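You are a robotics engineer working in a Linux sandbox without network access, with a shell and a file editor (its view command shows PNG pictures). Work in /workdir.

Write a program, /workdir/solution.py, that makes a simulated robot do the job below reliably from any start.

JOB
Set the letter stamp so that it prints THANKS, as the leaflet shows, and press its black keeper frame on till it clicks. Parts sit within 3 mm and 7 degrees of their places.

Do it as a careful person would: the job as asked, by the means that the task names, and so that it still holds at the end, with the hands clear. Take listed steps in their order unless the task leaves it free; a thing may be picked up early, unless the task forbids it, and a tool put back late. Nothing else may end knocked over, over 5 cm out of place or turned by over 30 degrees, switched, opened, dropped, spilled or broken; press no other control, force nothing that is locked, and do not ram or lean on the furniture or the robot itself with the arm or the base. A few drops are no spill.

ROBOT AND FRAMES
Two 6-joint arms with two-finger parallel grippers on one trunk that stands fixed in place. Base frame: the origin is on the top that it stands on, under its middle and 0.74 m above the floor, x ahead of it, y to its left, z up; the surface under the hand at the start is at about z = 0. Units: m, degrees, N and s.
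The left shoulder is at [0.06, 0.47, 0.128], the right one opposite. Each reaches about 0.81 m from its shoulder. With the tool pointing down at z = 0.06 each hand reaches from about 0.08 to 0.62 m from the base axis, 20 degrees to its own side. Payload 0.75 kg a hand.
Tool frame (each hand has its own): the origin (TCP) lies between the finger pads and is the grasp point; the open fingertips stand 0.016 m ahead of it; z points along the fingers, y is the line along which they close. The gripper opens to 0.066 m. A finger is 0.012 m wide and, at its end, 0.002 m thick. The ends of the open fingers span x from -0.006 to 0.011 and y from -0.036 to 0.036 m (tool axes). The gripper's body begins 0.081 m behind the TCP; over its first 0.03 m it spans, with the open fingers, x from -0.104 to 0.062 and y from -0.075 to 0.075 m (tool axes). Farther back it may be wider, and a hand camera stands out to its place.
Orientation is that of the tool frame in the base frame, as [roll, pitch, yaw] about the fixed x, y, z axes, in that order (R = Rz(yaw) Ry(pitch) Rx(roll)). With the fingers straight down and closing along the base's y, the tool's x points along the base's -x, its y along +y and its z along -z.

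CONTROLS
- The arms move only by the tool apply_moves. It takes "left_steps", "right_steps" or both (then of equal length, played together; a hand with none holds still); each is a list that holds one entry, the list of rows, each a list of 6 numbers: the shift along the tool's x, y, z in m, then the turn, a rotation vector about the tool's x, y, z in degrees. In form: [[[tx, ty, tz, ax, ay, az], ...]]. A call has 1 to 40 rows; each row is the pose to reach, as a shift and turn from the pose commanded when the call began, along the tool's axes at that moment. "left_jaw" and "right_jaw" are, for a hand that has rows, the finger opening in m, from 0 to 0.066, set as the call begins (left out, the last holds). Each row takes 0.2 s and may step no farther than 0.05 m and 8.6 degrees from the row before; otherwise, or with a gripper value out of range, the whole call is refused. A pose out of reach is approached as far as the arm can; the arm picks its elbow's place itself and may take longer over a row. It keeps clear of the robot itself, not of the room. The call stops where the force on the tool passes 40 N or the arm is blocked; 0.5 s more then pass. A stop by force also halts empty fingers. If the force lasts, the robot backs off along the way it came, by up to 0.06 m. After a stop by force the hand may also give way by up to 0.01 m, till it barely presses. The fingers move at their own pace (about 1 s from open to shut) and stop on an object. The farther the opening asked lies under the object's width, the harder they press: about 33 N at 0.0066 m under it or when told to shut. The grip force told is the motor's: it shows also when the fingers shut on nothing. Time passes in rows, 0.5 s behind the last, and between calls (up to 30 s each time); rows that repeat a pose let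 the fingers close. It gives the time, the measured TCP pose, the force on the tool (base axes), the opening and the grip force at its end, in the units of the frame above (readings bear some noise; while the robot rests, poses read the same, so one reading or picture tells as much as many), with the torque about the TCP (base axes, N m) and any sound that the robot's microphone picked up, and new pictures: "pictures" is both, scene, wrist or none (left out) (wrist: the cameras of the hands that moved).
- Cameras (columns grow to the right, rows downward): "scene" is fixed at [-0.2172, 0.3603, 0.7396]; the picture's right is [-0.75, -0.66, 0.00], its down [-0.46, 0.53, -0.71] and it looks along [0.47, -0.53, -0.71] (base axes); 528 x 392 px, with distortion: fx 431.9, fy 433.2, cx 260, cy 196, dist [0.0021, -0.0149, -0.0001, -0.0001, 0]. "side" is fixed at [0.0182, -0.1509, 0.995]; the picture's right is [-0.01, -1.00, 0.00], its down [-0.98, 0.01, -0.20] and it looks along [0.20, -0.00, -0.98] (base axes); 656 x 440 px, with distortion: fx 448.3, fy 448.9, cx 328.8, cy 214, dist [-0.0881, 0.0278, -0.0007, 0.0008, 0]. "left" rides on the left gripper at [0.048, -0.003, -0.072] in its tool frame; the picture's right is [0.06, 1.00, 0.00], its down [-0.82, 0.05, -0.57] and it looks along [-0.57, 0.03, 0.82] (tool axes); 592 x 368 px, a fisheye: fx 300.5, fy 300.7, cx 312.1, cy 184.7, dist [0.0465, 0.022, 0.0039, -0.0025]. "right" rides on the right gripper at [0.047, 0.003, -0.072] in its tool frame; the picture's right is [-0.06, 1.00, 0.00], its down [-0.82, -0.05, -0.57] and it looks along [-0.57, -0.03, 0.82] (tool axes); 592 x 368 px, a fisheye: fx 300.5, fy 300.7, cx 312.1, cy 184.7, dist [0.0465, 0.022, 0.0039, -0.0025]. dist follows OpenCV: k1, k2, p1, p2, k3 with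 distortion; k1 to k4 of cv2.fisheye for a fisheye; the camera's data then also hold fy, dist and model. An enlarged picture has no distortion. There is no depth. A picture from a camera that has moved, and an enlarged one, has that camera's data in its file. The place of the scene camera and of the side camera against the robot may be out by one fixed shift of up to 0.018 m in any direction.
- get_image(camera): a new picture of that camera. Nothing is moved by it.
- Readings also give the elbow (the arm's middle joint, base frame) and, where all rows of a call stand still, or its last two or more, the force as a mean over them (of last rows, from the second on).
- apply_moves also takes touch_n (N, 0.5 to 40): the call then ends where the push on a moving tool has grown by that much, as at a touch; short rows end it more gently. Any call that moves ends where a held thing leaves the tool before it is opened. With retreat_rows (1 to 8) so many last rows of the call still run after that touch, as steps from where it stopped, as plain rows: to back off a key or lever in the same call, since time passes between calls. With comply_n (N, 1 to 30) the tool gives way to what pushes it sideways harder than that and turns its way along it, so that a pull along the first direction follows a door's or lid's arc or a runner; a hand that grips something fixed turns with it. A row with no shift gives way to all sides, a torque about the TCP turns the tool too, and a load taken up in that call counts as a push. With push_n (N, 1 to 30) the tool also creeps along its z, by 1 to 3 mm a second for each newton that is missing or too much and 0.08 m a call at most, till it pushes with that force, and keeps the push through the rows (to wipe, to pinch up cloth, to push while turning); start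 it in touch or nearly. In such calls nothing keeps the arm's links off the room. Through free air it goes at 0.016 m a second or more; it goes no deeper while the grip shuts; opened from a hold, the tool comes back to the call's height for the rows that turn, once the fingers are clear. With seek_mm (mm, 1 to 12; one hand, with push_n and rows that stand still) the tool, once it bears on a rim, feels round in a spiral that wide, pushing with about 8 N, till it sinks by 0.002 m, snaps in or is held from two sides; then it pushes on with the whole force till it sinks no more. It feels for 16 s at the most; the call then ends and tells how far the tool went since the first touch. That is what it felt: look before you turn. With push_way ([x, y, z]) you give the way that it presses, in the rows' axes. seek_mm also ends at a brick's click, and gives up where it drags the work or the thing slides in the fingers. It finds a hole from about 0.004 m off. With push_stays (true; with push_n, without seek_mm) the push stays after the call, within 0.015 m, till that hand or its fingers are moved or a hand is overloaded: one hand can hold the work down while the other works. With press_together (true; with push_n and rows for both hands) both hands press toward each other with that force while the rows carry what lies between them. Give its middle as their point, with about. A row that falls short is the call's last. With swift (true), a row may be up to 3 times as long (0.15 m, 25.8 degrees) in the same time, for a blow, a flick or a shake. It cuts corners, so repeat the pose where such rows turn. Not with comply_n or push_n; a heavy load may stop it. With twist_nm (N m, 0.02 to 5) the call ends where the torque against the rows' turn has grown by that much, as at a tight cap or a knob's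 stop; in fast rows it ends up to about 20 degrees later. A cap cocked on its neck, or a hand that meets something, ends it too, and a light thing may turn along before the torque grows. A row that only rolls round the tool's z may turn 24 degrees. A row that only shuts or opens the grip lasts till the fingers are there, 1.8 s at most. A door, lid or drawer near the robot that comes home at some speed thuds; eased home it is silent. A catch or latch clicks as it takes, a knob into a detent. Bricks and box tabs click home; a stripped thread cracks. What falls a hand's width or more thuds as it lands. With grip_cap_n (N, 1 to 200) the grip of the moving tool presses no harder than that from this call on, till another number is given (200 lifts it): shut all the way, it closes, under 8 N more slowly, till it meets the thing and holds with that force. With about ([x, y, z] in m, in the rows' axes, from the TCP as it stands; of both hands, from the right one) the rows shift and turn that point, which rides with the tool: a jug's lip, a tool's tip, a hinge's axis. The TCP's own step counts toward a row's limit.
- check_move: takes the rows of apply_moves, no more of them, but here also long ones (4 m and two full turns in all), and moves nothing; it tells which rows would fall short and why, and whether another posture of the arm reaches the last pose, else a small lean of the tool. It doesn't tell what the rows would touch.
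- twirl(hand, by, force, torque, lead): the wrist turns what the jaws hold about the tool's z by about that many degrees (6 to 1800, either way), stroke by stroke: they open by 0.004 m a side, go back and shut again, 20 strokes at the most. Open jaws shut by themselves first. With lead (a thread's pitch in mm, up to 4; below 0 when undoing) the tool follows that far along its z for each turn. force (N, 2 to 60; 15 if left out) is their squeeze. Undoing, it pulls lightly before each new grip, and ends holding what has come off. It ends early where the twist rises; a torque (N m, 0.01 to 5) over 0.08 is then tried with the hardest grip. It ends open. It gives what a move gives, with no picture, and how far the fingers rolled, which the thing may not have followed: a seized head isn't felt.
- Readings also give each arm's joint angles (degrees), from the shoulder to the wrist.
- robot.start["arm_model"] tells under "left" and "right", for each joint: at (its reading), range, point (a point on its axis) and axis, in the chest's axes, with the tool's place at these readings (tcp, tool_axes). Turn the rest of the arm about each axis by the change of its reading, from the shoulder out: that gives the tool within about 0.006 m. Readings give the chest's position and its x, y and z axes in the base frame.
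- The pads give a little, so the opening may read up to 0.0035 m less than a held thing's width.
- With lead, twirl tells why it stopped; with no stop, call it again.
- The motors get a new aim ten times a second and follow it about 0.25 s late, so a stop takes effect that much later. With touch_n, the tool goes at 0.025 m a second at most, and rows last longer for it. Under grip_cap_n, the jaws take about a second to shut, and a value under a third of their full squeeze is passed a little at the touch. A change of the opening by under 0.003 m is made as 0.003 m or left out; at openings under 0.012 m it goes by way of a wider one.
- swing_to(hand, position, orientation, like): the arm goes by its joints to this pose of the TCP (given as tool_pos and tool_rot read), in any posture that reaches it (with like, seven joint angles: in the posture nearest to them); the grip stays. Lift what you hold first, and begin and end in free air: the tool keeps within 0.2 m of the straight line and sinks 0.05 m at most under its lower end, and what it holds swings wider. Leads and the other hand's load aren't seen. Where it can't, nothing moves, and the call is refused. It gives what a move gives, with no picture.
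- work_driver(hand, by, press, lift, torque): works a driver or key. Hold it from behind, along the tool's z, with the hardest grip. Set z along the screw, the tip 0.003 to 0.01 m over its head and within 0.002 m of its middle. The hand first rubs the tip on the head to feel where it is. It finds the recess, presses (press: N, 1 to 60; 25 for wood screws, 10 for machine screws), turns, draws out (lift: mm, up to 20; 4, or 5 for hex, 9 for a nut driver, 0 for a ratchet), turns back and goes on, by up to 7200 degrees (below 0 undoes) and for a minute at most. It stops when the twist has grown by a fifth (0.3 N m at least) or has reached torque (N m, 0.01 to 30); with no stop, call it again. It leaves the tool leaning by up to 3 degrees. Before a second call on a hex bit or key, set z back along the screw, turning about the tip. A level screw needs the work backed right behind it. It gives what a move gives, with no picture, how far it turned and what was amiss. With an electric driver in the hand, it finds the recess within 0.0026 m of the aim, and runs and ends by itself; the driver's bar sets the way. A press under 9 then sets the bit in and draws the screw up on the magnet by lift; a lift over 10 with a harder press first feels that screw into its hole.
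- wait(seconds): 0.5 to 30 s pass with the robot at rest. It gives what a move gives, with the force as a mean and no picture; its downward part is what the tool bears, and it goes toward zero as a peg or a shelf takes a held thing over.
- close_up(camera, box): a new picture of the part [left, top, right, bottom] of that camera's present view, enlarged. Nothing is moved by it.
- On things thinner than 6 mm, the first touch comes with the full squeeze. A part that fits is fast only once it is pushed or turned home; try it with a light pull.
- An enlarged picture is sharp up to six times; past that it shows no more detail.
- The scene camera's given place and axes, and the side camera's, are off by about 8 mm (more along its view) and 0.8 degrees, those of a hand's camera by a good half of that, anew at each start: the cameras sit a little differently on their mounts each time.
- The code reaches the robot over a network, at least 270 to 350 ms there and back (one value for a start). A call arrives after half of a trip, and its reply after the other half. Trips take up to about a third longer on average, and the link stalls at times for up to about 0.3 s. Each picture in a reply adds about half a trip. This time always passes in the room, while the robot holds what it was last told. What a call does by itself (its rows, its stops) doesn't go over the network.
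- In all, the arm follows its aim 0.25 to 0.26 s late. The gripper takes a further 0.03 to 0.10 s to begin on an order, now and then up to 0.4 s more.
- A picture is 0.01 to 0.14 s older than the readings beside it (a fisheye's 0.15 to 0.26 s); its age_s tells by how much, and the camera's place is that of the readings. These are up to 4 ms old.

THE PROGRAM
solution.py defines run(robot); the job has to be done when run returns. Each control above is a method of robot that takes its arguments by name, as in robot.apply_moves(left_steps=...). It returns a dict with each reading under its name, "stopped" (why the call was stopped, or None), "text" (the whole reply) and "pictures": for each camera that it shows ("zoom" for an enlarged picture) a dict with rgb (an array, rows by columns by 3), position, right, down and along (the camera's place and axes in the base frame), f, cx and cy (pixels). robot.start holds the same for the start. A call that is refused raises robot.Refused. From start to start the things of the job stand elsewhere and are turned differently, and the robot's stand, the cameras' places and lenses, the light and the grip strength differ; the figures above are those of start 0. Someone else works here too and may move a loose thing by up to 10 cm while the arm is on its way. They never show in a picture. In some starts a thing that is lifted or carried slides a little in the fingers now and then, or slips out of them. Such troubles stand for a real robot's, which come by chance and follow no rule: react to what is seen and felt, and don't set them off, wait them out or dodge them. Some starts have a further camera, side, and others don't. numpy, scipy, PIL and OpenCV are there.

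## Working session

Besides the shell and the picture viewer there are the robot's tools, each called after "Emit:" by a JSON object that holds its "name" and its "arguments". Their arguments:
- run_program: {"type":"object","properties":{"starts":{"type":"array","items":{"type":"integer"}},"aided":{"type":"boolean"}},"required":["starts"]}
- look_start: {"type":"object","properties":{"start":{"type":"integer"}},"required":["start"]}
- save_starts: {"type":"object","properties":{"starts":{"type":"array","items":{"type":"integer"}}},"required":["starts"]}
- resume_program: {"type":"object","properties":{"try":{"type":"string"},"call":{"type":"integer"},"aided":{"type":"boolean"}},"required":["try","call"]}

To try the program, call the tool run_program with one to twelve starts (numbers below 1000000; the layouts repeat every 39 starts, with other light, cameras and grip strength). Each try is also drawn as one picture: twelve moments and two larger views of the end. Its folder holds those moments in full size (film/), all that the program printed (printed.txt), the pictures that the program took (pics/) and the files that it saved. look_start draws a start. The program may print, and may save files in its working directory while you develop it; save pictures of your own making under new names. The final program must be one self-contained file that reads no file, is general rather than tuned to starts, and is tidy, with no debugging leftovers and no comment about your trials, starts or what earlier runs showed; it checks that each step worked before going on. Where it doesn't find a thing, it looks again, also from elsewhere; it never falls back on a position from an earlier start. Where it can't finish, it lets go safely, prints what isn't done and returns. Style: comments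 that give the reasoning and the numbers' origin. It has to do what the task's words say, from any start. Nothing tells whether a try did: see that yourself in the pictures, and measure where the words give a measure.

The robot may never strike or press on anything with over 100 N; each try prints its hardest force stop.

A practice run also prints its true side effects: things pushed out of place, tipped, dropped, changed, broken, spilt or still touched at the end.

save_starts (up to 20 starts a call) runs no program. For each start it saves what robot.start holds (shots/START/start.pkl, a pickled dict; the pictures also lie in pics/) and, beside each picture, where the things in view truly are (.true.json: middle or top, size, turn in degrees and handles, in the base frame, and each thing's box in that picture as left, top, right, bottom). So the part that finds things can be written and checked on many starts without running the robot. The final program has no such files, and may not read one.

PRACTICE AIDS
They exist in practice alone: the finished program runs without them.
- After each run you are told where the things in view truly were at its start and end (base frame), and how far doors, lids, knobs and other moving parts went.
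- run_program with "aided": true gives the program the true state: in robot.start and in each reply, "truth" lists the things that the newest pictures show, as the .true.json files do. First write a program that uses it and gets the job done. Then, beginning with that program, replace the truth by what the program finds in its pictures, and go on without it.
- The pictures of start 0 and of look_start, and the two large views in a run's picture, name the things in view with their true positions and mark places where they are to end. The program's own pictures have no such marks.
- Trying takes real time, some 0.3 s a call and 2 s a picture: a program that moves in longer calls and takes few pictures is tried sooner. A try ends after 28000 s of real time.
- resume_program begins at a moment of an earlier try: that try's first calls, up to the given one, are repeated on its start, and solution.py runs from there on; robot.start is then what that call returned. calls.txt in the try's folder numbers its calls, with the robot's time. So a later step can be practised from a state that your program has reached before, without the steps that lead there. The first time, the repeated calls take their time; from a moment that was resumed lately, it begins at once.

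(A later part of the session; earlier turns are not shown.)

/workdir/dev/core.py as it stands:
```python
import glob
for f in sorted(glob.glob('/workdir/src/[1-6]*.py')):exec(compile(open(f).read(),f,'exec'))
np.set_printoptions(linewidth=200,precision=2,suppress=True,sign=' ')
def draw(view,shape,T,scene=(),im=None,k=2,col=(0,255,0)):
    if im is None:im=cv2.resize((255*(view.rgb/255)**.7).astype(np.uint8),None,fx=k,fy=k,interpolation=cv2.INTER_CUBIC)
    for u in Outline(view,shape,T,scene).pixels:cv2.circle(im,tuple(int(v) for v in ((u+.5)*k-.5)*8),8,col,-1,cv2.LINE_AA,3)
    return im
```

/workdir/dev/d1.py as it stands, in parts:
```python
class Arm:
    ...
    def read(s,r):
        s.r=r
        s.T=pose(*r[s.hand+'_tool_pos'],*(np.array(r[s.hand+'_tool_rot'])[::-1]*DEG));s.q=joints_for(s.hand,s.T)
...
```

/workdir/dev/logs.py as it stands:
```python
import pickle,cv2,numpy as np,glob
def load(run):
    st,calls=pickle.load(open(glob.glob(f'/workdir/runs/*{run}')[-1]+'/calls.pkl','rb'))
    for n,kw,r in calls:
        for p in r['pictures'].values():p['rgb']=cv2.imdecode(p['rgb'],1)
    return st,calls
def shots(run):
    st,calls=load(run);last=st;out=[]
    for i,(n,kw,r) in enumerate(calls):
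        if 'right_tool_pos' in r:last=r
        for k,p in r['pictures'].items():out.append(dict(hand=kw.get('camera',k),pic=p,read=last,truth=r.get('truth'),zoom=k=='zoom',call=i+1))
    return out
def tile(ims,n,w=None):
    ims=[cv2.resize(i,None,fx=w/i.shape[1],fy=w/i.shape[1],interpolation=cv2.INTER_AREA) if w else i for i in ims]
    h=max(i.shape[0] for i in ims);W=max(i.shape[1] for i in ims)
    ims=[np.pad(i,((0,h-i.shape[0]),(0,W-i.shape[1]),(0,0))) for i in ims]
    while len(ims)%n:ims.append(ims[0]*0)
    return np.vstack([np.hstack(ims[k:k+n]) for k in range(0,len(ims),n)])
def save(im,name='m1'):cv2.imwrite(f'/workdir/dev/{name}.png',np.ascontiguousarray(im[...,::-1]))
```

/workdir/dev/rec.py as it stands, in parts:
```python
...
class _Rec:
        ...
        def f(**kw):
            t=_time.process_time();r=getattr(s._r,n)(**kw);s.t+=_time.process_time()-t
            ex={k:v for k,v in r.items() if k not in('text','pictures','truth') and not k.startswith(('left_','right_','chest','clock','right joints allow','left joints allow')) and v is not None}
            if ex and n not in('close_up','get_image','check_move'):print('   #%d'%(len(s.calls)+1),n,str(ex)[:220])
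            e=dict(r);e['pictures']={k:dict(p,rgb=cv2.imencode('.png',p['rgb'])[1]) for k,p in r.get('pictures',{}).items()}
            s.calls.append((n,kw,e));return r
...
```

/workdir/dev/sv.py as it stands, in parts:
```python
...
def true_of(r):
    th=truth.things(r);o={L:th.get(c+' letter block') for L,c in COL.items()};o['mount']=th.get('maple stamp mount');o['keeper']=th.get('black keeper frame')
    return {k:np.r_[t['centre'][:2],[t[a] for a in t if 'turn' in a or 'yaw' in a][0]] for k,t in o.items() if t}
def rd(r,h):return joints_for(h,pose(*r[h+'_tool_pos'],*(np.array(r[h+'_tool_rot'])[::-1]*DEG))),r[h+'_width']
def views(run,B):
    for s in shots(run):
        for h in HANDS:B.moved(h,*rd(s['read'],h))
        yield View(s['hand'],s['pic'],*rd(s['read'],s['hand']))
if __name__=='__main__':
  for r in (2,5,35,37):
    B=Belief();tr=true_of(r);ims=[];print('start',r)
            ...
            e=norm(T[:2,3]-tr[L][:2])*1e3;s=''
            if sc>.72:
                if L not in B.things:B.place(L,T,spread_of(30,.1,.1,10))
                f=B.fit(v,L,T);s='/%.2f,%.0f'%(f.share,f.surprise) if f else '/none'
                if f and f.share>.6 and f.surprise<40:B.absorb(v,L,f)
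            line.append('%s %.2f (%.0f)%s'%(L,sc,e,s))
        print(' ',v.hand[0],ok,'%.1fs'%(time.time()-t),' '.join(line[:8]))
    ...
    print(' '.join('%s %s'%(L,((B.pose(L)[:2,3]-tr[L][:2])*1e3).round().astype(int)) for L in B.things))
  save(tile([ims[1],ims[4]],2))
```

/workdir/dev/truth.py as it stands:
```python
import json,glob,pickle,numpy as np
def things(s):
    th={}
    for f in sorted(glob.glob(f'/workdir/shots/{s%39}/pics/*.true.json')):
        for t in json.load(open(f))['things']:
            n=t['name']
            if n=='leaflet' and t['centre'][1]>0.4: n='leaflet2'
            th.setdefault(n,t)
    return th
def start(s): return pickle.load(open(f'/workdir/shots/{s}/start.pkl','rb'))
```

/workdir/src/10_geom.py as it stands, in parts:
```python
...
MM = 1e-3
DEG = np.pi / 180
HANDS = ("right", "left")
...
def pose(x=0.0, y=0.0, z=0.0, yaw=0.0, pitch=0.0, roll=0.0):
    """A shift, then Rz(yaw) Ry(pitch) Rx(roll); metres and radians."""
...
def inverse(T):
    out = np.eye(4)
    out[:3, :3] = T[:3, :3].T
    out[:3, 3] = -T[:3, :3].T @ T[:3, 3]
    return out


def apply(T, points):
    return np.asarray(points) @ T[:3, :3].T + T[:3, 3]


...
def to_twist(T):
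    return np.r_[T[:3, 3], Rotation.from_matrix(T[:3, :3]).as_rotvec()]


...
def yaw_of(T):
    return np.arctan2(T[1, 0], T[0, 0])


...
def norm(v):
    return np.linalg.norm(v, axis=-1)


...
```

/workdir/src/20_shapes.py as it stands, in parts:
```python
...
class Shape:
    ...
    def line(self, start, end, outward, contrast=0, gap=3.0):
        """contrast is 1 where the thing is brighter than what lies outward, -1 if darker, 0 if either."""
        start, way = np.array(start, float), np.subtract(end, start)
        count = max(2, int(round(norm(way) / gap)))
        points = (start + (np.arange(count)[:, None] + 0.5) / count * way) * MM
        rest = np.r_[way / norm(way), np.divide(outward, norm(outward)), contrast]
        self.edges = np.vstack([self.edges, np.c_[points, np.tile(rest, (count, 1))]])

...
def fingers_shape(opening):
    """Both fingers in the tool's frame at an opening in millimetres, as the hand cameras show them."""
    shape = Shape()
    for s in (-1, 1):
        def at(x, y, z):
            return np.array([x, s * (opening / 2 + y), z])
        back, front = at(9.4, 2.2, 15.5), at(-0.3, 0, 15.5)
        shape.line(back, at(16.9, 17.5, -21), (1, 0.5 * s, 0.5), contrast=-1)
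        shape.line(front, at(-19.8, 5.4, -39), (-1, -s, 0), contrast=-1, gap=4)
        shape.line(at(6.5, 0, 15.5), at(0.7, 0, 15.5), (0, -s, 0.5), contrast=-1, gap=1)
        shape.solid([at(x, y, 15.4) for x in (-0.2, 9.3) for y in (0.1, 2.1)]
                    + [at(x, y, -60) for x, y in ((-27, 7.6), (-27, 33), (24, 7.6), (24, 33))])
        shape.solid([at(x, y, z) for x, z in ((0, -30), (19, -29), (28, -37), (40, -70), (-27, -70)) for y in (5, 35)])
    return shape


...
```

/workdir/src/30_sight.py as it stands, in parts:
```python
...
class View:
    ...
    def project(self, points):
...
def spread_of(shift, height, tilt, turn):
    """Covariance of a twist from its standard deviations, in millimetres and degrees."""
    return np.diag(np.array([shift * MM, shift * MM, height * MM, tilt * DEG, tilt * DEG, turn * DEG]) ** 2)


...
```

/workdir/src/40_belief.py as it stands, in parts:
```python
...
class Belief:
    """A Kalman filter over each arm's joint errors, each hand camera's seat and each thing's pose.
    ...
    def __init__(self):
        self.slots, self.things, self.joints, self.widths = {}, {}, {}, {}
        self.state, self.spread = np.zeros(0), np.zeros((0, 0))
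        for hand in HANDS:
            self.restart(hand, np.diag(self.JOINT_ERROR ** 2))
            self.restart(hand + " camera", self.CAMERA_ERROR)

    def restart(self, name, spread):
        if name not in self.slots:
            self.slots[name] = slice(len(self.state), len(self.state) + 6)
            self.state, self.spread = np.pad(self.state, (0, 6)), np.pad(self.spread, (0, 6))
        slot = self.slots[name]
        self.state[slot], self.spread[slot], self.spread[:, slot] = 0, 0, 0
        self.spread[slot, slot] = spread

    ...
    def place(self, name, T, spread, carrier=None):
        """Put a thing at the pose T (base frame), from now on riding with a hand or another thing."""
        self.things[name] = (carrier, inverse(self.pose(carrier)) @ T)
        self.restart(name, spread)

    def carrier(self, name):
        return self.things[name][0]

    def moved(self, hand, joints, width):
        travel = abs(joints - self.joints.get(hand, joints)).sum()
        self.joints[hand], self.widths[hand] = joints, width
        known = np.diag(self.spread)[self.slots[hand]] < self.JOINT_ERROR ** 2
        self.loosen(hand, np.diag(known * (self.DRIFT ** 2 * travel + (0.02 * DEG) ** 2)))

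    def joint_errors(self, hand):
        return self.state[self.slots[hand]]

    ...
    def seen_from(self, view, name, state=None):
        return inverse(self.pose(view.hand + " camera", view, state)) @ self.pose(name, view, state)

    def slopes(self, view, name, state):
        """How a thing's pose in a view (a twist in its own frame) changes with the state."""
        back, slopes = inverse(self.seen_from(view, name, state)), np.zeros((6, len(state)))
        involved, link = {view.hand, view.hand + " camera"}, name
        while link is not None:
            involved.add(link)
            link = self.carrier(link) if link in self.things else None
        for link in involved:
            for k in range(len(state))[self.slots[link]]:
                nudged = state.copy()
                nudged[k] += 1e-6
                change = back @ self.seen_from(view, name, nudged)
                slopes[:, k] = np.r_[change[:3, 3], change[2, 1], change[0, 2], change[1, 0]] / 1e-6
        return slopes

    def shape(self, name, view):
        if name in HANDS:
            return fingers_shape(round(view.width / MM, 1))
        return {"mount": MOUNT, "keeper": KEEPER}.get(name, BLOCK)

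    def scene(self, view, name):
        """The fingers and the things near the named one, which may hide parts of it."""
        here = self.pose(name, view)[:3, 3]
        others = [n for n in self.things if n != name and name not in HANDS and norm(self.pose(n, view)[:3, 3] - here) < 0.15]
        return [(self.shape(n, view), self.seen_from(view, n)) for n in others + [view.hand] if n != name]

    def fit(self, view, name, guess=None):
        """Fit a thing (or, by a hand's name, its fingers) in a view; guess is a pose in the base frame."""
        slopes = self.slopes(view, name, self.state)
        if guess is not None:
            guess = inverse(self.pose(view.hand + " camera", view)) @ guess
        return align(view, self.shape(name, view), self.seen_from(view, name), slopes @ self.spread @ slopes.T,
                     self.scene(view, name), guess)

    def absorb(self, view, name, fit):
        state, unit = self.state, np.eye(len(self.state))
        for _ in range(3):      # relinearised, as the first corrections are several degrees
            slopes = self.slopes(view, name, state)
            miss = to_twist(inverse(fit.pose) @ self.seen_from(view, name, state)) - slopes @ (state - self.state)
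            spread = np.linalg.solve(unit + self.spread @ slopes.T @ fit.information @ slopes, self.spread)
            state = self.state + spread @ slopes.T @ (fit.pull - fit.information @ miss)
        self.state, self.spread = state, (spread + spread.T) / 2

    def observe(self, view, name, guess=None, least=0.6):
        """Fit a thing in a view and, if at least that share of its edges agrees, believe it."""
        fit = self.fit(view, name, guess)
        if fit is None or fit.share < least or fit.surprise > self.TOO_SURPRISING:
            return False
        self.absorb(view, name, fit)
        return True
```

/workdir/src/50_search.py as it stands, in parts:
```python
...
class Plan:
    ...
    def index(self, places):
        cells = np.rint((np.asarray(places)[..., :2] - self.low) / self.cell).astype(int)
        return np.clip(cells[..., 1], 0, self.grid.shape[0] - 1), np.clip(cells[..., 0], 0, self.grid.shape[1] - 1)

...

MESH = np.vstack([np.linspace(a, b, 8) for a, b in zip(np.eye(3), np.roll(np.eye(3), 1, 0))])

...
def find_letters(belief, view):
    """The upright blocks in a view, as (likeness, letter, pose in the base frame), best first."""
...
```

View /workdir/dev/m1.png

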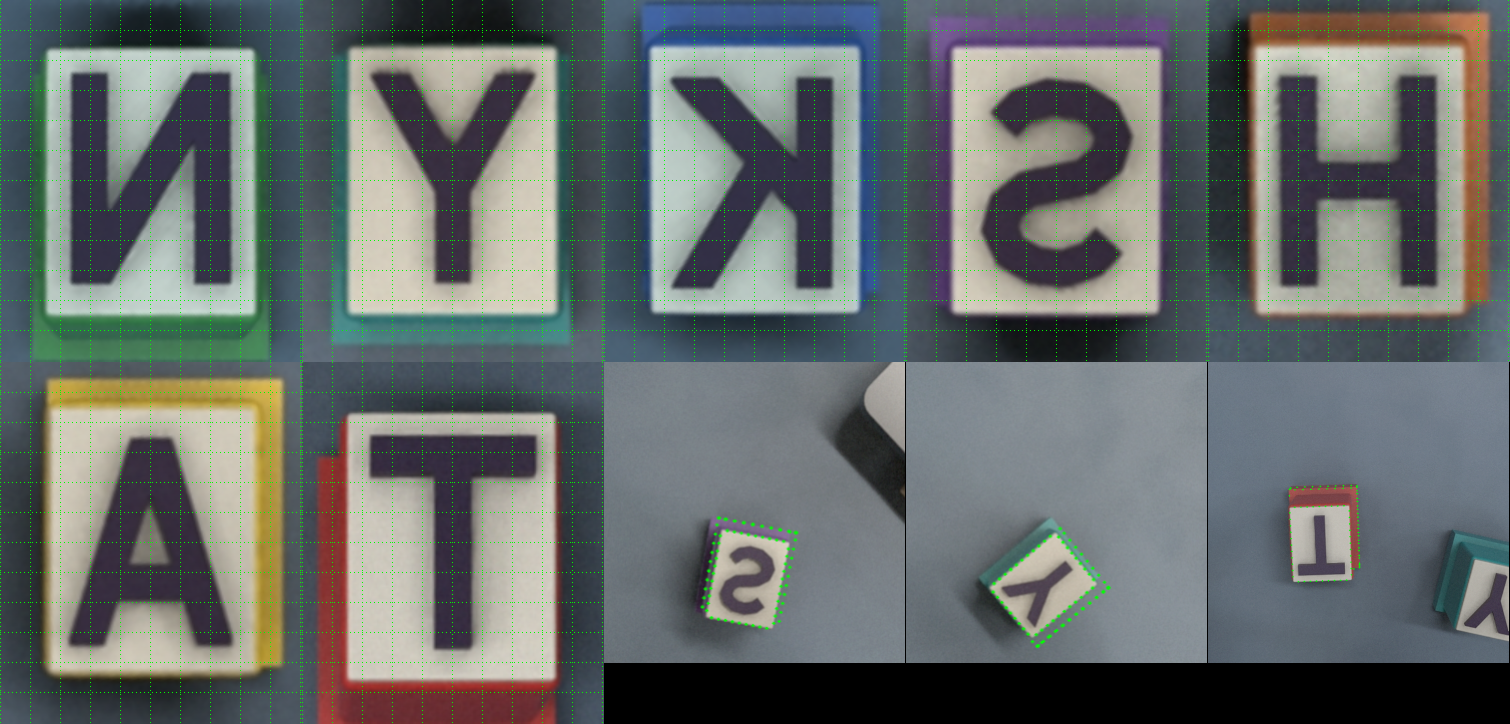

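```bash
cd /workdir/dev; python - <<'E'
s=open('sv.py').read()
s=s.replace("    return {k:np.r_","    k=o['keeper']['centre'];o['E']=o['E'] or dict(centre=[k[0]-.057,k[1]+.2],turn=-90);o['Y']=o['Y'] or dict(centre=[k[0]-.057,k[1]-.14],turn=-90)\n    return {k:np.r_")
s=s.replace("                f=B.fit(v,L,T)","                if L in SAME_UPSIDE_DOWN and T[:3,0]@B.pose(L)[:3,0]<0:T=T@pose(yaw=np.pi)\n                f=B.fit(v,L,T)")
open('sv.py','w').write(s)
E
python sv.py
```

```text
start 2
  l True 0.2s A 0.79 (19)/0.82,3 E 0.70 (17) T 0.60 (530)
  l True 0.2s A 0.89 (39)/0.76,9 T 0.79 (48)/0.85,1 E 0.73 (35)/0.74,1 Y 0.59 (188) K 0.56 (79) T 0.53 (483) T 0.51 (117)
  l True 0.2s A 0.94 (33)/0.75,7 T 0.85 (31)/0.83,12 K 0.76 (37)/0.69,0 E 0.75 (30)/0.66,2 N 0.65 (44) T 0.63 (273) S 0.60 (41) T 0.58 (117)
  r True 0.2s H 0.91 (13)/0.81,3 Y 0.89 (15)/0.20,0 K 0.67 (17) T 0.64 (451) T 0.56 (470) T 0.52 (120) K 0.51 (67) K 0.50 (63)
  r True 0.2s K 0.85 (30)/0.74,32 N 0.85 (27)/0.08,0 Y 0.83 (20)/0.69,1 T 0.83 (38)/0.55,5 H 0.81 (18)/0.67,2 H 0.64 (298) T 0.61 (471) Y 0.59 (208)
  r True 0.3s K 0.94 (17)/0.75,3 N 0.93 (18)/0.77,3 T 0.91 (18)/0.75,16 H 0.91 (21)/0.68,17 Y 0.90 (21)/0.48,2 S 0.89 (14)/0.87,0 A 0.74 (24)/0.35,6 T 0.66 (390)
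  r True 0.2s T 0.93 (11)/0.80,9 A 0.83 (16)/0.85,8 E 0.62 (14) T 0.60 (254) T 0.59 (105) T 0.58 (118) T 0.57 (110) A 0.52 (250)
right [ 1.17  1.11 -0.4   0.33 -2.59  2.82] [ 0.3   0.4   0.6   0.28  0.33  0.34]
left [-0.22  1.41 -0.82 -1.38  0.11  1.78] [ 0.35  0.49  0.68  0.37  0.44  0.42]
A [-6  2] T [-1  6] E [-4  1] K [-1  8] H [  4  11] Y [  4 -30] N [-1  8] S [ 2  8]
start 5
  l True 0.2s E 0.73 (20)/0.80,1 A 0.71 (24) T 0.62 (496) T 0.52 (411)
  l True 0.2s E 0.94 (3)/0.85,1 A 0.84 (2)/0.91,1 T 0.53 (258) A 0.52 (179) T 0.52 (378) T 0.52 (354)
  l True 0.2s A 0.95 (3)/0.86,2 T 0.91 (5)/0.85,0 E 0.90 (2)/0.57,2 H 0.82 (10)/0.52,1 S 0.73 (10)/0.74,0 T 0.62 (325) T 0.57 (407) T 0.54 (161)
  r True 0.2s N 0.88 (4)/0.68,6 H 0.79 (6)/0.09,0 Y 0.78 (4)/0.29,1 S 0.62 (6) A 0.56 (479) T 0.53 (461) T 0.53 (435)
  r True 0.2s N 0.95 (32)/0.51,5 Y 0.83 (36)/0.67,2 H 0.81 (39)/0.74,2 S 0.69 (43) T 0.60 (573) Y 0.58 (210) T 0.53 (611) T 0.51 (294)
  r True 0.2s Y 0.95 (24)/0.74,3 K 0.86 (21)/0.58,2 S 0.84 (27)/0.68,33 A 0.75 (46)/0.06,44 T 0.61 (213) T 0.54 (571)
  r True 0.2s A 0.89 (26)/0.81,21 S 0.70 (16) E 0.60 (30) T 0.56 (297) T 0.54 (319) T 0.53 (282) T 0.53 (306) T 0.52 (409)
right [ 0.48  1.61 -1.14  0.23  1.16 -0.37] [ 0.36  0.49  0.67  0.39  0.4   0.66]
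left [-0.99  1.84 -1.15  1.11  0.27 -1.95] [ 0.43  0.57  0.74  0.42  0.48  0.5 ]
E [-4 -9] A [-5 -9] T [ 0 -8] H [-5 -4] S [-6 -4] N [-5  1] Y [-6 -1] K [ -3 -21]
start 35
  l True 0.2s A 0.82 (4)/0.78,2 E 0.81 (3)/0.56,0 T 0.66 (637) H 0.54 (566) T 0.51 (732)
  l True 0.2s A 0.93 (21)/0.81,6 E 0.91 (19)/0.53,1 T 0.80 (42)/0.42,0 T 0.60 (99) H 0.58 (476) K 0.58 (369) K 0.54 (639) K 0.51 (386)
  l True 0.2s E 0.91 (13)/0.46,4 A 0.90 (12)/0.91,5 H 0.79 (24)/0.57,1 Y 0.77 (29)/0.68,0 S 0.75 (28)/0.32,0 T 0.56 (504) T 0.56 (467) T 0.54 (483)
  r True 0.2s K 0.84 (24)/0.61,2 T 0.79 (47)/0.41,6 T 0.79 (198)/0.30,36 H 0.75 (37)/0.21,5 S 0.61 (32) A 0.57 (377) T 0.52 (268) T 0.52 (93)
  r True 0.2s K 0.83 (43)/0.71,8 Y 0.80 (49)/0.39,40 H 0.80 (54)/0.64,4 N 0.70 (66) T 0.60 (440) K 0.53 (139) T 0.53 (298) T 0.53 (65)
  r True 0.3s Y 0.89 (28)/0.63,38 H 0.87 (30)/0.23,95 T 0.80 (486)/0.13,307 T 0.76 (495)/0.30,323 Y 0.70 (278) H 0.64 (408) T 0.58 (444) Y 0.51 (344)
  r True 0.3s T 0.90 (24)/0.82,2 N 0.87 (23)/0.75,1 A 0.81 (25)/0.62,48 T 0.75 (445)/0.79,0 E 0.72 (27)/0.65,1 T 0.64 (425) S 0.57 (160) T 0.52 (389)
right [ 3.8  -0.6  -1.07 -0.33  1.8   2.73] [ 0.68  0.5   0.75  0.39  0.48  0.8 ]
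left [ 0.84  1.11 -0.38 -0.61  0.05 -0.06] [ 0.48  0.61  0.76  0.46  0.53  0.5 ]
A [ 5 -1] E [  0  20] T [-9 20] H [ 27  17] Y [  6  13] S [-9 26] K [ 18   3] N [-8 19]
start 37
  l True 0.2s T 0.95 (7)/0.82,2 E 0.75 (12)/0.35,1 T 0.60 (219) Y 0.54 (636) K 0.51 (751) T 0.50 (220)
  l True 0.2s T 0.94 (18)/0.93,2 E 0.83 (18)/0.87,2 A 0.73 (33)/0.45,0 A 0.58 (181)
  l True 0.2s A 0.87 (20)/0.74,1 E 0.82 (11)/0.76,5 Y 0.73 (27)/0.87,1 H 0.64 (27) T 0.63 (242) T 0.55 (285) T 0.54 (317)
  r True 0.2s K 0.92 (11)/0.77,1 Y 0.84 (15)/0.37,7 H 0.79 (15)/0.40,1 A 0.78 (20)/0.37,5 S 0.77 (15)/0.45,1 N 0.66 (16) T 0.54 (530) T 0.54 (629)
  r True 0.2s A 0.90 (20)/0.69,16 K 0.90 (14)/0.25,41 Y 0.88 (16)/0.09,156 H 0.87 (15)/0.10,0 S 0.84 (16)/0.23,0 Y 0.61 (276) T 0.58 (631) T 0.57 (632)
  r True 0.2s H 0.96 (15)/0.85,2 A 0.93 (12)/0.91,1 S 0.91 (10)/0.52,1 N 0.91 (18)/0.79,0 Y 0.87 (13)/0.91,12 T 0.63 (487) E 0.61 (18) T 0.52 (612)
  r True 0.1s E 0.71 (5) T 0.60 (436) K 0.54 (389) A 0.53 (196) T 0.51 (390) T 0.50 (328) T 0.50 (366) T 0.50 (404)
right [ 0.59  2.22 -1.13  0.19 -1.48  2.9 ] [ 0.46  0.54  0.69  0.38  0.46  0.66]
left [-0.94  1.37 -0.15  2.34 -0.92  2.65] [ 0.46  0.54  0.7   0.41  0.46  0.51]
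T [-4 -2] E [-3  0] A [-1  7] Y [-2 10] K [  3  10] H [-4 10] S [-15   0] N [-5 13]
```

```bash
cd /workdir; python - <<'E'
p='src/40_belief.py';s=open(p).read()
s=s.replace('''    def absorb(self''','''    def bearing(self, view, name, T):
        """What a letter spotted at the pose T tells: the ray to its face and, roughly, its turn."""
        slopes = self.slopes(view, name, self.state)
        prior = np.linalg.inv(slopes @ self.spread @ slopes.T + 1e-12 * np.eye(6))
        seen, face = inverse(self.pose(view.hand + " camera", view)) @ T, np.array([0, 0, BLOCK_TOP - MM])
        ray = face - inverse(seen)[:3, 3]
        sideways = np.linalg.svd(ray[None])[2][1:] / (0.5 * MM + 0.002 * norm(ray))
        rows = np.vstack([np.c_[sideways, np.cross(face, sideways)], np.eye(6)[5] / (5 * DEG)])
        miss = to_twist(inverse(seen) @ self.seen_from(view, name))
        left = np.linalg.solve(prior + rows.T @ rows, prior @ miss)
        return Fit(seen, rows.T @ rows, np.zeros(6), miss @ prior @ (miss - left), 1.0, 0)

    def absorb(self''')
open(p,'w').write(s)
p='dev/sv.py';s=open(p).read()
s=s.replace("f=B.fit(v,L,T)","f=B.bearing(v,L,T)").replace("'/%.2f,%.0f'%(f.share,f.surprise)","'/%.0f'%(f.surprise)").replace("if sc>.72:","if e>90 and sc>.62:\n                u=v.project(apply(inverse(B.pose(v.hand+' camera',v))@T,[0,0,.029]));FP.append(cv2.putText(cv2.resize(cv2.getRectSubPix(v.rgb.astype(np.uint8),(60,60),tuple(u)),(150,150)),'%s %.2f'%(L,sc),(2,12),0,.45,(255,255,0)))\n            if sc>.76 and e<90:").replace("if __name__","FP=[]\nif __name__").replace("save(tile([ims[1],ims[4]],2))","save(np.vstack([tile([ims[1],ims[4]],2),tile(FP[:24],8,148)]))").replace("line.append(","if sc>.72:line.append(")
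open(p,'w').write(s)
E
cd dev; python sv.py
```

```text
start 2
  l True 0.2s A 0.79 (19)/0
  l True 0.2s A 0.88 (15)/1 T 0.85 (19)/0 E 0.78 (14)/0
  l True 0.2s T 0.91 (9)/6 A 0.91 (11)/34 K 0.75 (11) E 0.75 (10)
  r True 0.2s H 0.91 (13)/0 Y 0.89 (15)/0
  r True 0.2s Y 0.95 (13)/1 H 0.91 (12)/8 N 0.86 (15)/0 K 0.83 (17)/0 T 0.80 (19)/3
  r True 0.2s N 0.92 (12)/22 S 0.90 (11)/0 H 0.89 (18)/31 Y 0.89 (15)/36 K 0.88 (10)/13 T 0.87 (8)/4
  r True 0.1s T 0.90 (12)/49 A 0.80 (13)/16
right [ 2.94 -0.48 -1.68 -0.28  1.83  5.14] [ 0.65  0.64  0.83  0.68  0.68  0.76]
left [ 0.06  3.25  0.95 -2.69 -3.35  5.07] [ 0.64  0.72  0.86  0.95  1.17  0.67]
A [-19  -2] T [-8  8] E [-8 -4] H [-2 -1] Y [ 0  6] N [-10  -1] K [-10   5] S [-8 -3]
start 5
  l True 0.1s E 0.73 (20)
  l True 0.2s E 0.90 (15)/0 A 0.86 (17)/0
  l True 0.2s A 0.94 (12)/2 T 0.87 (11)/0 E 0.84 (11)/3 H 0.75 (23)
  r True 0.2s N 0.88 (4)/0 H 0.79 (6)/0 Y 0.78 (4)/0
  r True 0.2s N 0.94 (3)/0 Y 0.92 (3)/1 H 0.88 (5)/5 S 0.81 (4)/0
  r True 0.2s Y 0.97 (3)/3 S 0.88 (5)/10 K 0.87 (4)/0
  r True 0.1s A 0.84 (8)/1
right [ 0.6  -0.3   0.   -0.08 -0.08 -0.6 ] [ 0.78  0.78  0.85  0.77  0.95  0.78]
left [ 0.05 -0.05 -0.05  1.52  1.36 -1.35] [ 0.92  0.87  0.86  1.3   1.32  0.7 ]
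E [-5  3] A [-2  4] T [-11   6] N [ 2  3] H [ 3  1] Y [ 0  5] S [-1  4] K [ 0  1]
start 35
  l True 0.2s A 0.82 (4)/0 E 0.81 (3)/0
  l True 0.1s E 0.90 (4)/0 A 0.88 (5)/1
  l True 0.1s E 0.88 (3)/0 A 0.88 (4)/2
  r True 0.2s K 0.84 (24)/0 T 0.79 (47)/0 T 0.79 (198) H 0.75 (37)
  r True 0.2s H 0.83 (31)/0 K 0.80 (22)/3 Y 0.78 (27)/0
  r True 0.2s Y 0.92 (12)/43 H 0.86 (12)/7 Y 0.72 (290)
  r True 0.2s T 0.89 (3)/3 N 0.88 (3)/0 A 0.80 (6)/0
right [-0.86 -0.11 -0.47  3.87  2.6  -3.58] [ 0.76  0.79  0.85  0.78  0.79  0.54]
left [ 0.22  0.19  0.14 -0.25  0.37  0.23] [ 0.87  0.84  0.85  0.93  1.26  0.62]
A [ 0  2] E [-1  1] K [-7  3] T [-8  2] H [-7  4] Y [  6  17] N [-2  1]
start 37
  l True 0.2s T 0.95 (7)/0 E 0.75 (12)
  l True 0.2s T 0.95 (15)/2 E 0.88 (6)/0
  l True 0.2s A 0.82 (15)/0 E 0.77 (11)/16
  r True 0.2s K 0.92 (11)/0 Y 0.84 (15)/0 H 0.79 (15)/0 A 0.78 (20)/5 S 0.77 (15)/0
  r True 0.2s K 0.90 (15)/0 Y 0.89 (17)/5 S 0.89 (15)/100 H 0.89 (18)/11 A 0.81 (22)/12
  r True 0.2s H 0.92 (21)/15 S 0.90 (14)/101 Y 0.90 (17)/13 N 0.89 (24)/0 A 0.86 (16)/5 T 0.74 (504)
  r True 0.2s E 0.77 (12)/4
right [ 1.42  0.75 -0.51 -1.07 -0.59  3.49] [ 0.57  0.6   0.83  0.62  0.74  0.72]
left [-1.37  0.74  1.29  2.46 -2.26  1.53] [ 0.74  0.71  0.86  1.11  0.99  0.74]
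T [-2  3] E [-6 -4] A [ 0  5] K [ 4  3] Y [ 3  1] H [ 0  2] S [-10 -17] N [ 10   6]
```

View /workdir/dev/m1.png

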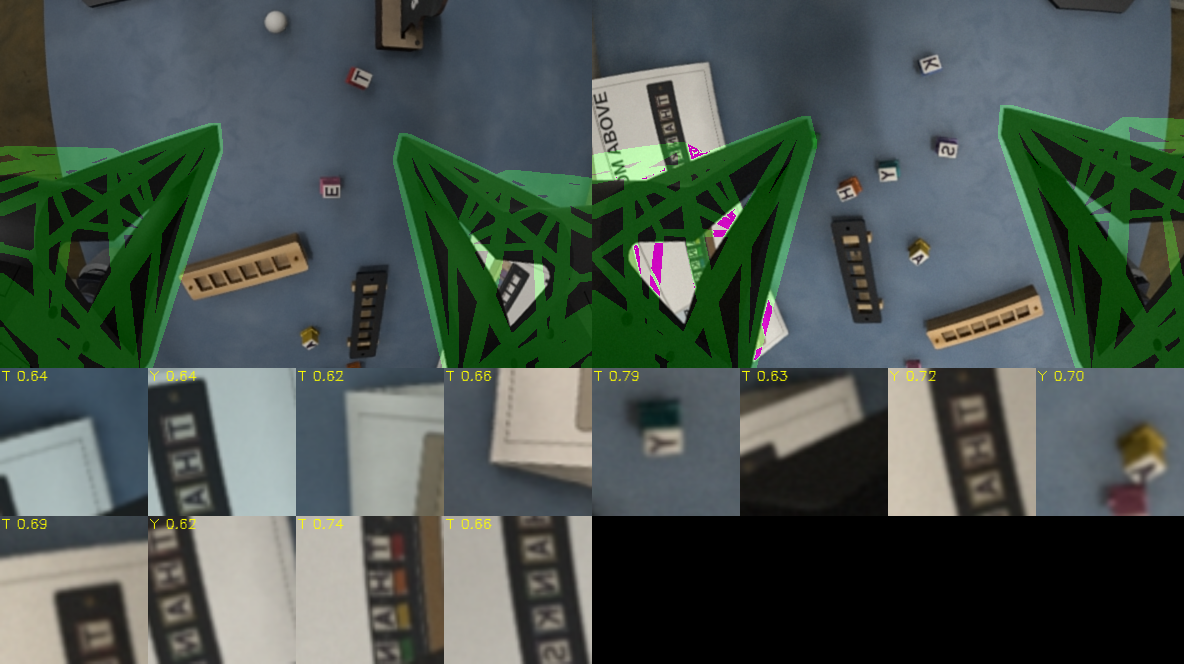

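```bash
cd /workdir; sed -i 's/np.roll(np.eye(3), 1, 0)/np.roll(np.eye(3), -1, 0)/' src/50_search.py; sed -i 's/((0, -30), (19, -29), (28, -37), (40, -70), (-27, -70))/((0, -30), (15, -31), (24, -41), (36, -70), (-27, -70))/' src/20_shapes.py
cat > dev/t.py <<'E'
from sv import *
from scipy.optimize import least_squares
for r in (2,5,35,37):
    B=Belief();tr=true_of(r);O=[]
    for i,v in zip(range(7),views(f'011_start{r}',B)):
        B.observe(v,v.hand);C=B.pose(v.hand+' camera',v)
        for sc,L,T in find_letters(B,v):
            if sc>.76 and norm(T[:2,3]-tr[L][:2])<.07:O.append((v,L,inverse(C)@T,sc,i))
    for h in HANDS:
        E=[o for o in O if o[0].hand==h]
        def res(x,full=False):
            st=B.state.copy();st[B.slots[h]]=x[:6];out=[]
            for v,L,T,sc,i in E:
                C=B.pose(h+' camera',v,st);p=apply(C@T,[0,0,.029]);d=p-C[:3,3];p=C[:3,3]+d*(.029-C[2,3])/d[2]
                e=(p[:2]-tr[L][:2])*1e3;yaw=(np.degrees(yaw_of(C@T))-tr[L][2]+90)%180-90
                out.append('%d%s%.2f[%.0f %.0f|%.0f]'%(i,L,sc,*e,yaw) if full else e)
            return out if full else np.r_[np.ravel(out),x[:6]/B.JOINT_ERROR]
        s=least_squares(res,np.zeros(6),x_scale='jac');print(r,h,s.x/DEG,B.state[B.slots[h+' camera']][3:]/DEG,' '.join(res(s.x,True)))
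E
cd dev; python t.py
```

```text
2 right [ 0.28 -1.04  1.63  0.59 -2.81  2.28] [-0.39 -0.19  0.21] 3H0.91[1 1|1] 3Y0.89[0 1|-1] 4Y0.94[-1 -0|-1] 4H0.89[-1 -0|1] 4N0.86[0 -1|2] 4K0.81[-0 -0|-0] 4T0.80[0 0|-0] 5N0.94[1 -1|2] 5H0.91[1 0|0] 5T0.89[0 -0|-1] 5Y0.89[-0 0|4] 5K0.88[1 -0|-0] 5S0.86[1 -1|-2] 5A0.78[-0 1|2] 6T0.91[-1 -1|-1] 6A0.80[-1 -0|2]
2 left [-0.09 -0.14  0.21 -1.07 -0.75  2.36] [ 0.08  0.35  0.6 ] 0A0.79[1 -0|2] 1A0.90[-0 -0|2] 1T0.84[-0 -0|-1] 1E0.77[-0 1|-2] 2A0.90[-0 -0|1] 2T0.89[-0 0|-2] 2K0.78[0 0|-2]
5 right [ 0.24 -0.48  0.12 -0.22  0.29 -0.68] [-0.01 -0.05  0.3 ] 3N0.88[1 0|-1] 3H0.79[0 -0|-4] 3Y0.78[-0 1|1] 4N0.95[0 -0|-1] 4Y0.92[-0 0|1] 4H0.89[0 -1|1] 4S0.80[-1 0|-0] 5Y0.94[-1 -1|1] 5S0.93[-0 0|-0] 5K0.91[0 0|1] 5A0.77[0 0|-2] 6A0.88[0 -0|-2]
5 left [-0.5  -0.13 -0.09  1.98  0.84 -1.95] [ 0.02  0.03  0.11] 1E0.90[-1 0|2] 1A0.86[-0 -1|4] 2A0.94[-0 0|-1] 2T0.88[1 -0|-0] 2E0.84[0 1|2]
35 right [-1.28  0.85 -1.53  3.23  3.19 -3.23] [ 0.14 -0.28  0.19] 3K0.84[-2 -1|-2] 3T0.80[-1 -2|2] 4T0.86[0 1|2] 4H0.85[0 1|2] 4K0.80[-0 -1|-2] 4Y0.79[-0 1|1] 5Y0.93[-0 1|2] 5H0.85[0 2|-3] 6T0.92[-0 1|-1] 6A0.85[0 -0|3] 6N0.83[0 0|1]
35 left [ 0.27  0.25  0.03 -0.37  0.35  0.09] [ 0.31  0.27 -0.26] 0A0.82[0 -0|0] 0E0.81[-0 1|0] 1E0.91[-0 -0|0] 1A0.88[0 -0|0] 2A0.95[0 -0|0] 2E0.88[-0 0|0]
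37 right [ 0.88 -0.07  0.44 -0.9  -1.17  2.93] [-0.16 -0.36 -0.12] 3K0.91[1 1|0] 3Y0.84[0 -0|-2] 3H0.79[1 1|1] 3A0.78[-1 1|-2] 3S0.77[0 -0|0] 4Y0.93[-1 -0|-2] 4K0.91[0 1|0] 4H0.90[0 -0|1] 4S0.88[0 -1|0] 4A0.87[-0 -0|-2] 5S0.94[0 -1|0] 5H0.92[0 0|1] 5Y0.92[-1 -0|3] 5A0.90[-0 -1|-2] 5N0.87[-0 0|-2]
37 left [-0.81  0.24  0.16  2.56 -1.06  3.04] [-0.05  0.02 -0.23] 0T0.95[1 -0|-2] 1T0.95[-1 -0|-2] 1E0.88[-0 0|-4] 2A0.79[-0 -0|6] 2E0.78[0 0|1]
```

```bash
cd /workdir; python - <<'E'
p='src/40_belief.py';s=open(p).read()
a=s.index("    def slopes(");b=s.index("    def shape(")
s=s[:a]+'''    def miss(self, view, name, seen, state):
        """The twist from a pose in a view to where a state has the thing, and its change with the state."""
        def twist(state):
            return to_twist(inverse(seen) @ self.seen_from(view, name, state))
        involved, link = {view.hand, view.hand + " camera"}, name
        while link is not None:
            involved.add(link)
            link = self.carrier(link) if link in self.things else None
        miss, slopes = twist(state), np.zeros((6, len(state)))
        for link in involved:
            for k in range(len(state))[self.slots[link]]:
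                nudged = state.copy()
                nudged[k] += 1e-6
                slopes[:, k] = (twist(nudged) - miss) / 1e-6
        return miss, slopes

'''+s[b:]
s=s.replace('''        slopes = self.slopes(view, name, self.state)
        if guess is not None:''','''        expected = self.seen_from(view, name)
        slopes = self.miss(view, name, expected, self.state)[1]
        if guess is not None:''').replace('''self.shape(name, view), self.seen_from(view, name), slopes @ self.spread @ slopes.T,
                     self.scene(view, name), guess)''','''self.shape(name, view), expected, slopes @ self.spread @ slopes.T, self.scene(view, name), guess)''')
s=s.replace('''        slopes = self.slopes(view, name, self.state)
        prior = np.linalg.inv(slopes @ self.spread @ slopes.T + 1e-12 * np.eye(6))
        seen,''','''        seen,''').replace('''        miss = to_twist(inverse(seen) @ self.seen_from(view, name))
''','''        miss, slopes = self.miss(view, name, seen, self.state)
        prior = np.linalg.inv(slopes @ self.spread @ slopes.T + 1e-12 * np.eye(6))
''').replace('''            slopes = self.slopes(view, name, state)
            miss = to_twist(inverse(fit.pose) @ self.seen_from(view, name, state)) - slopes @ (state - self.state)
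''','''            miss, slopes = self.miss(view, name, fit.pose, state)
            miss = miss - slopes @ (state - self.state)
''')
s=s.replace('''        for hand in HANDS:
            self.restart(hand, np.diag(self.JOINT_ERROR ** 2))
            self.restart(hand + " camera", self.CAMERA_ERROR)
''','''        self.start_over()

    def start_over(self):
        """Forget all things and all certainty, but keep the arms' errors as the best guess."""
        self.things, errors = {}, self.state.copy()
        for hand in HANDS:
            self.restart(hand, np.diag(self.JOINT_ERROR ** 2))
            self.restart(hand + " camera", self.CAMERA_ERROR)
        self.state[:len(errors)] = errors
''')
open(p,'w').write(s)
E
cat > dev/t.py <<'E'
from sv import *
for r in (2,5,35,37):
    B=Belief();tr=true_of(r);V=[v for i,v in zip(range(7),views(f'011_start{r}',B))]
    for k in range(3):
        B.start_over();line=[]
        for v in V:
            B.moved(v.hand,v.joints,v.width);B.observe(v,v.hand)
            for sc,L,T in find_letters(B,v):
                if sc<.8:continue
                if L not in B.things:B.place(L,T,spread_of(30,.1,.1,10))
                if L in SAME_UPSIDE_DOWN and T[:3,0]@B.pose(L)[:3,0]<0:T=T@pose(yaw=np.pi)
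                f=B.bearing(v,L,T);line.append('%s%.0f'%(L,f.surprise))
                if f.surprise<(200,40,40)[k]:B.absorb(v,L,f)
        print(r,' '.join(line),'|',' '.join('%s%s'%(L,((B.pose(L)[:2,3]-tr[L][:2])*1e3).round().astype(int)) for L in B.things))
    for h in HANDS:print('    ',h,B.joint_errors(h)/DEG,np.sqrt(np.diag(B.spread))[B.slots[h]]/DEG)
E
cd dev; python t.py
```

```text
2 A0 T0 A1 T3 H0 Y0 Y1 H8 N0 K0 K22 T0 H30 S0 N112 Y173 | A[ 35   9] T[ 39   2] H[ 39 -23] Y[ 37 -11] N[ 38   0] K[34 -9] S[33 -2]
2 A0 T0 A0 T1 H0 | A[ 25   5] T[28 -1] H[ 41 -23]
2 A0 T0 A0 T1 H0 | A[ 16   4] T[20 -2] H[ 41 -23]
     right [-0.86 -3.54 -2.75 -4.7   2.49  4.41] [ 1.    1.    0.99  2.41  2.41  2.81]
     left [ 2.09  0.4  -0.51 -1.23 -1.29  2.74] [ 0.94  0.76  0.83  1.31  1.74  0.76]
5 E0 A0 A1 T0 E3 N0 N0 Y0 H0 S0 Y2 K0 S1 A1 | E[-6 -5] A[-4 -4] T[-12   0] N[-2  1] Y[-2  2] H[ 0  1] S[-2  2] K[ 1  2]
5 E0 A0 A0 T0 E2 N0 H0 Y0 Y1 N1 H1 S0 Y0 K0 S3 A1 | E[-4 -3] A[-3 -3] T[-7 -1] N[ 0  1] H[ 0 -3] Y[-2  0] S[-4 -2] K[-1  1]
5 E0 A0 A0 E0 T0 N0 Y0 H0 Y1 N0 H1 S0 Y0 K0 S0 A0 | E[-5  1] A[-4  1] T[-3  0] N[-1  2] Y[-2  3] H[-2  1] S[-2  2] K[ 0  2]
     right [ 0.49 -0.14  0.12  0.02 -0.02 -1.  ] [ 0.79  0.78  0.85  0.77  0.93  0.77]
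     left [-0.47  0.16  0.05  1.5   0.95 -1.77] [ 0.9   0.83  0.82  1.31  1.28  0.66]
35 A0 E0 E0 A1 E0 A2 K0 T0 H0 Y0 H7 T2 N0 A1 | A[ 1  3] E[ 1  2] K[-2 -6] T[-3 -6] H[-3 -3] Y[ 0 -2] N[ 4 -1]
35 A0 E0 A0 E2 A1 E3 K0 Y0 T0 H0 K1 Y0 H0 T0 N0 A1 | A[-5  1] E[-5  3] K[-6  1] Y[-7  2] T[-7  2] H[-6  2] N[-6  0]
35 A0 A0 E0 A0 E1 K0 Y0 T0 K0 H0 Y1 H3 T1 N0 A0 | A[-9  6] E[-9  6] K[-5  3] Y[-6  5] T[-7  4] H[-5  4] N[-9  5]
     right [-1.05 -0.02 -0.5   4.01  2.44 -3.07] [ 0.78  0.79  0.85  0.86  0.74  0.52]
     left [ 0.21  0.39  0.24 -1.04  1.62 -0.15] [ 0.85  0.82  0.82  0.91  1.23  0.6 ]
37 T0 T2 E0 E16 A0 K0 Y0 Y1 K12 S0 H0 A2 N0 H67 S78 A45 Y3 | T[-21  39] E[-15  35] A[  6  23] K[ 3  9] Y[ 13  19] S[ 0  6] H[ 8  1] N[11 -2]
37 T0 T1 E0 Y0 Y54 K0 H0 Y90 N0 S0 A0 | T[-21  38] E[-16  38] Y[-24 168] K[ 3  5] H[ 9  0] N[ 9 -4] S[ 0  0] A[ 5  8]
37 T0 T1 Y0 K0 Y63 H0 Y87 N0 S0 | T[-22  39] Y[-24 169] K[ 3  5] H[ 9  0] N[ 9 -4] S[ 0  0]
     right [-0.18 -0.71 -3.1  -0.17  1.62  3.04] [ 0.99  1.    0.98  1.73  1.77  2.62]
     left [ 0.23  1.93  1.69  2.45  2.83 -0.17] [ 0.97  0.9   0.93  1.68  1.4   1.72]
```

```bash
cd /workdir; cat > dev/t.py <<'E'
from sv import *
for r in (37,):
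    B=Belief();tr=true_of(r);V=[v for i,v in zip(range(7),views(f'011_start{r}',B))]
    B.start_over()
    for v in V[:5]:
        B.moved(v.hand,v.joints,v.width);B.observe(v,v.hand);print('cam',B.state[B.slots[v.hand+' camera']]/np.r_[[MM]*3,[DEG]*3])
        for sc,L,T in find_letters(B,v):
            if sc<.8:continue
            if L not in B.things:B.place(L,T,spread_of(30,.1,.1,10))
            if L in SAME_UPSIDE_DOWN and T[:3,0]@B.pose(L)[:3,0]<0:T=T@pose(yaw=np.pi)
            f=B.bearing(v,L,T);m=B.miss(v,L,f.pose,B.state)[0]/np.r_[[MM]*3,[DEG]*3]
            B.absorb(v,L,f);print(L,'%.0f'%f.surprise,m,B.joint_errors(v.hand)/DEG,(B.pose(L)[:2,3]-tr[L][:2])*1e3)
E
cd dev; python t.py
```

```text
cam [  1.03   0.45 -10.61  -0.05  -0.    -0.21]
T 0 [ 0.  0.  0.  0.  0.  0.] [ 0.  0.  0. -0. -0.  0.] [-5.09 -4.06]
cam [  1.02   0.45 -10.62  -0.05   0.    -0.22]
T 2 [ -1.12 -11.16   0.     0.     0.     0.01] [-0.11  0.31  0.34  2.56 -0.04  2.54] [-3.07 10.66]
E 0 [ 0.  0.  0.  0.  0.  0.] [-0.11  0.31  0.34  2.56 -0.04  2.54] [-6.17 -1.19]
cam [  1.     0.43 -10.61  -0.05   0.01  -0.23]
E 16 [12.1  -5.52 -0.   -0.   -0.    0.  ] [-0.05  1.87  1.67  2.31  1.49  0.09] [-14.54  28.22]
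A 0 [ 0.  0.  0.  0.  0.  0.] [-0.05  1.87  1.67  2.31  1.49  0.09] [  4.35  12.94]
cam [ 0.28  4.9  -3.41 -0.16 -0.24 -0.1 ]
K 0 [ 0.  0.  0.  0.  0.  0.] [ 0.  0. -0.  0.  0. -0.] [-11.33   0.1 ]
Y 0 [ 0.  0.  0.  0.  0.  0.] [ 0.  0. -0.  0.  0. -0.] [-15.33   1.1 ]
cam [ 0.4   4.93 -3.45 -0.16 -0.32 -0.12]
Y 1 [-3.42 -3.96  0.   -0.   -0.   -0.  ] [ 0.18  0.29  0.15 -0.42 -1.21  1.64] [-2.03  0.76]
K 12 [-2.77  8.06 -0.   -0.    0.   -0.95] [-0.11  0.71  0.24  0.16 -3.53 -1.76] [ 1.79  8.7 ]
S 0 [ 0.  0.  0.  0.  0.  0.] [-0.11  0.71  0.24  0.16 -3.53 -1.76] [-10.23  -4.32]
H 0 [ 0.  0.  0.  0.  0.  0.] [-0.11  0.71  0.24  0.16 -3.53 -1.76] [-12.23  -1.32]
A 2 [ -0.25 -24.04   0.     0.     0.     0.  ] [-0.41  0.29 -0.22 -0.17 -3.92 -1.78] [-6.38  4.59]
```

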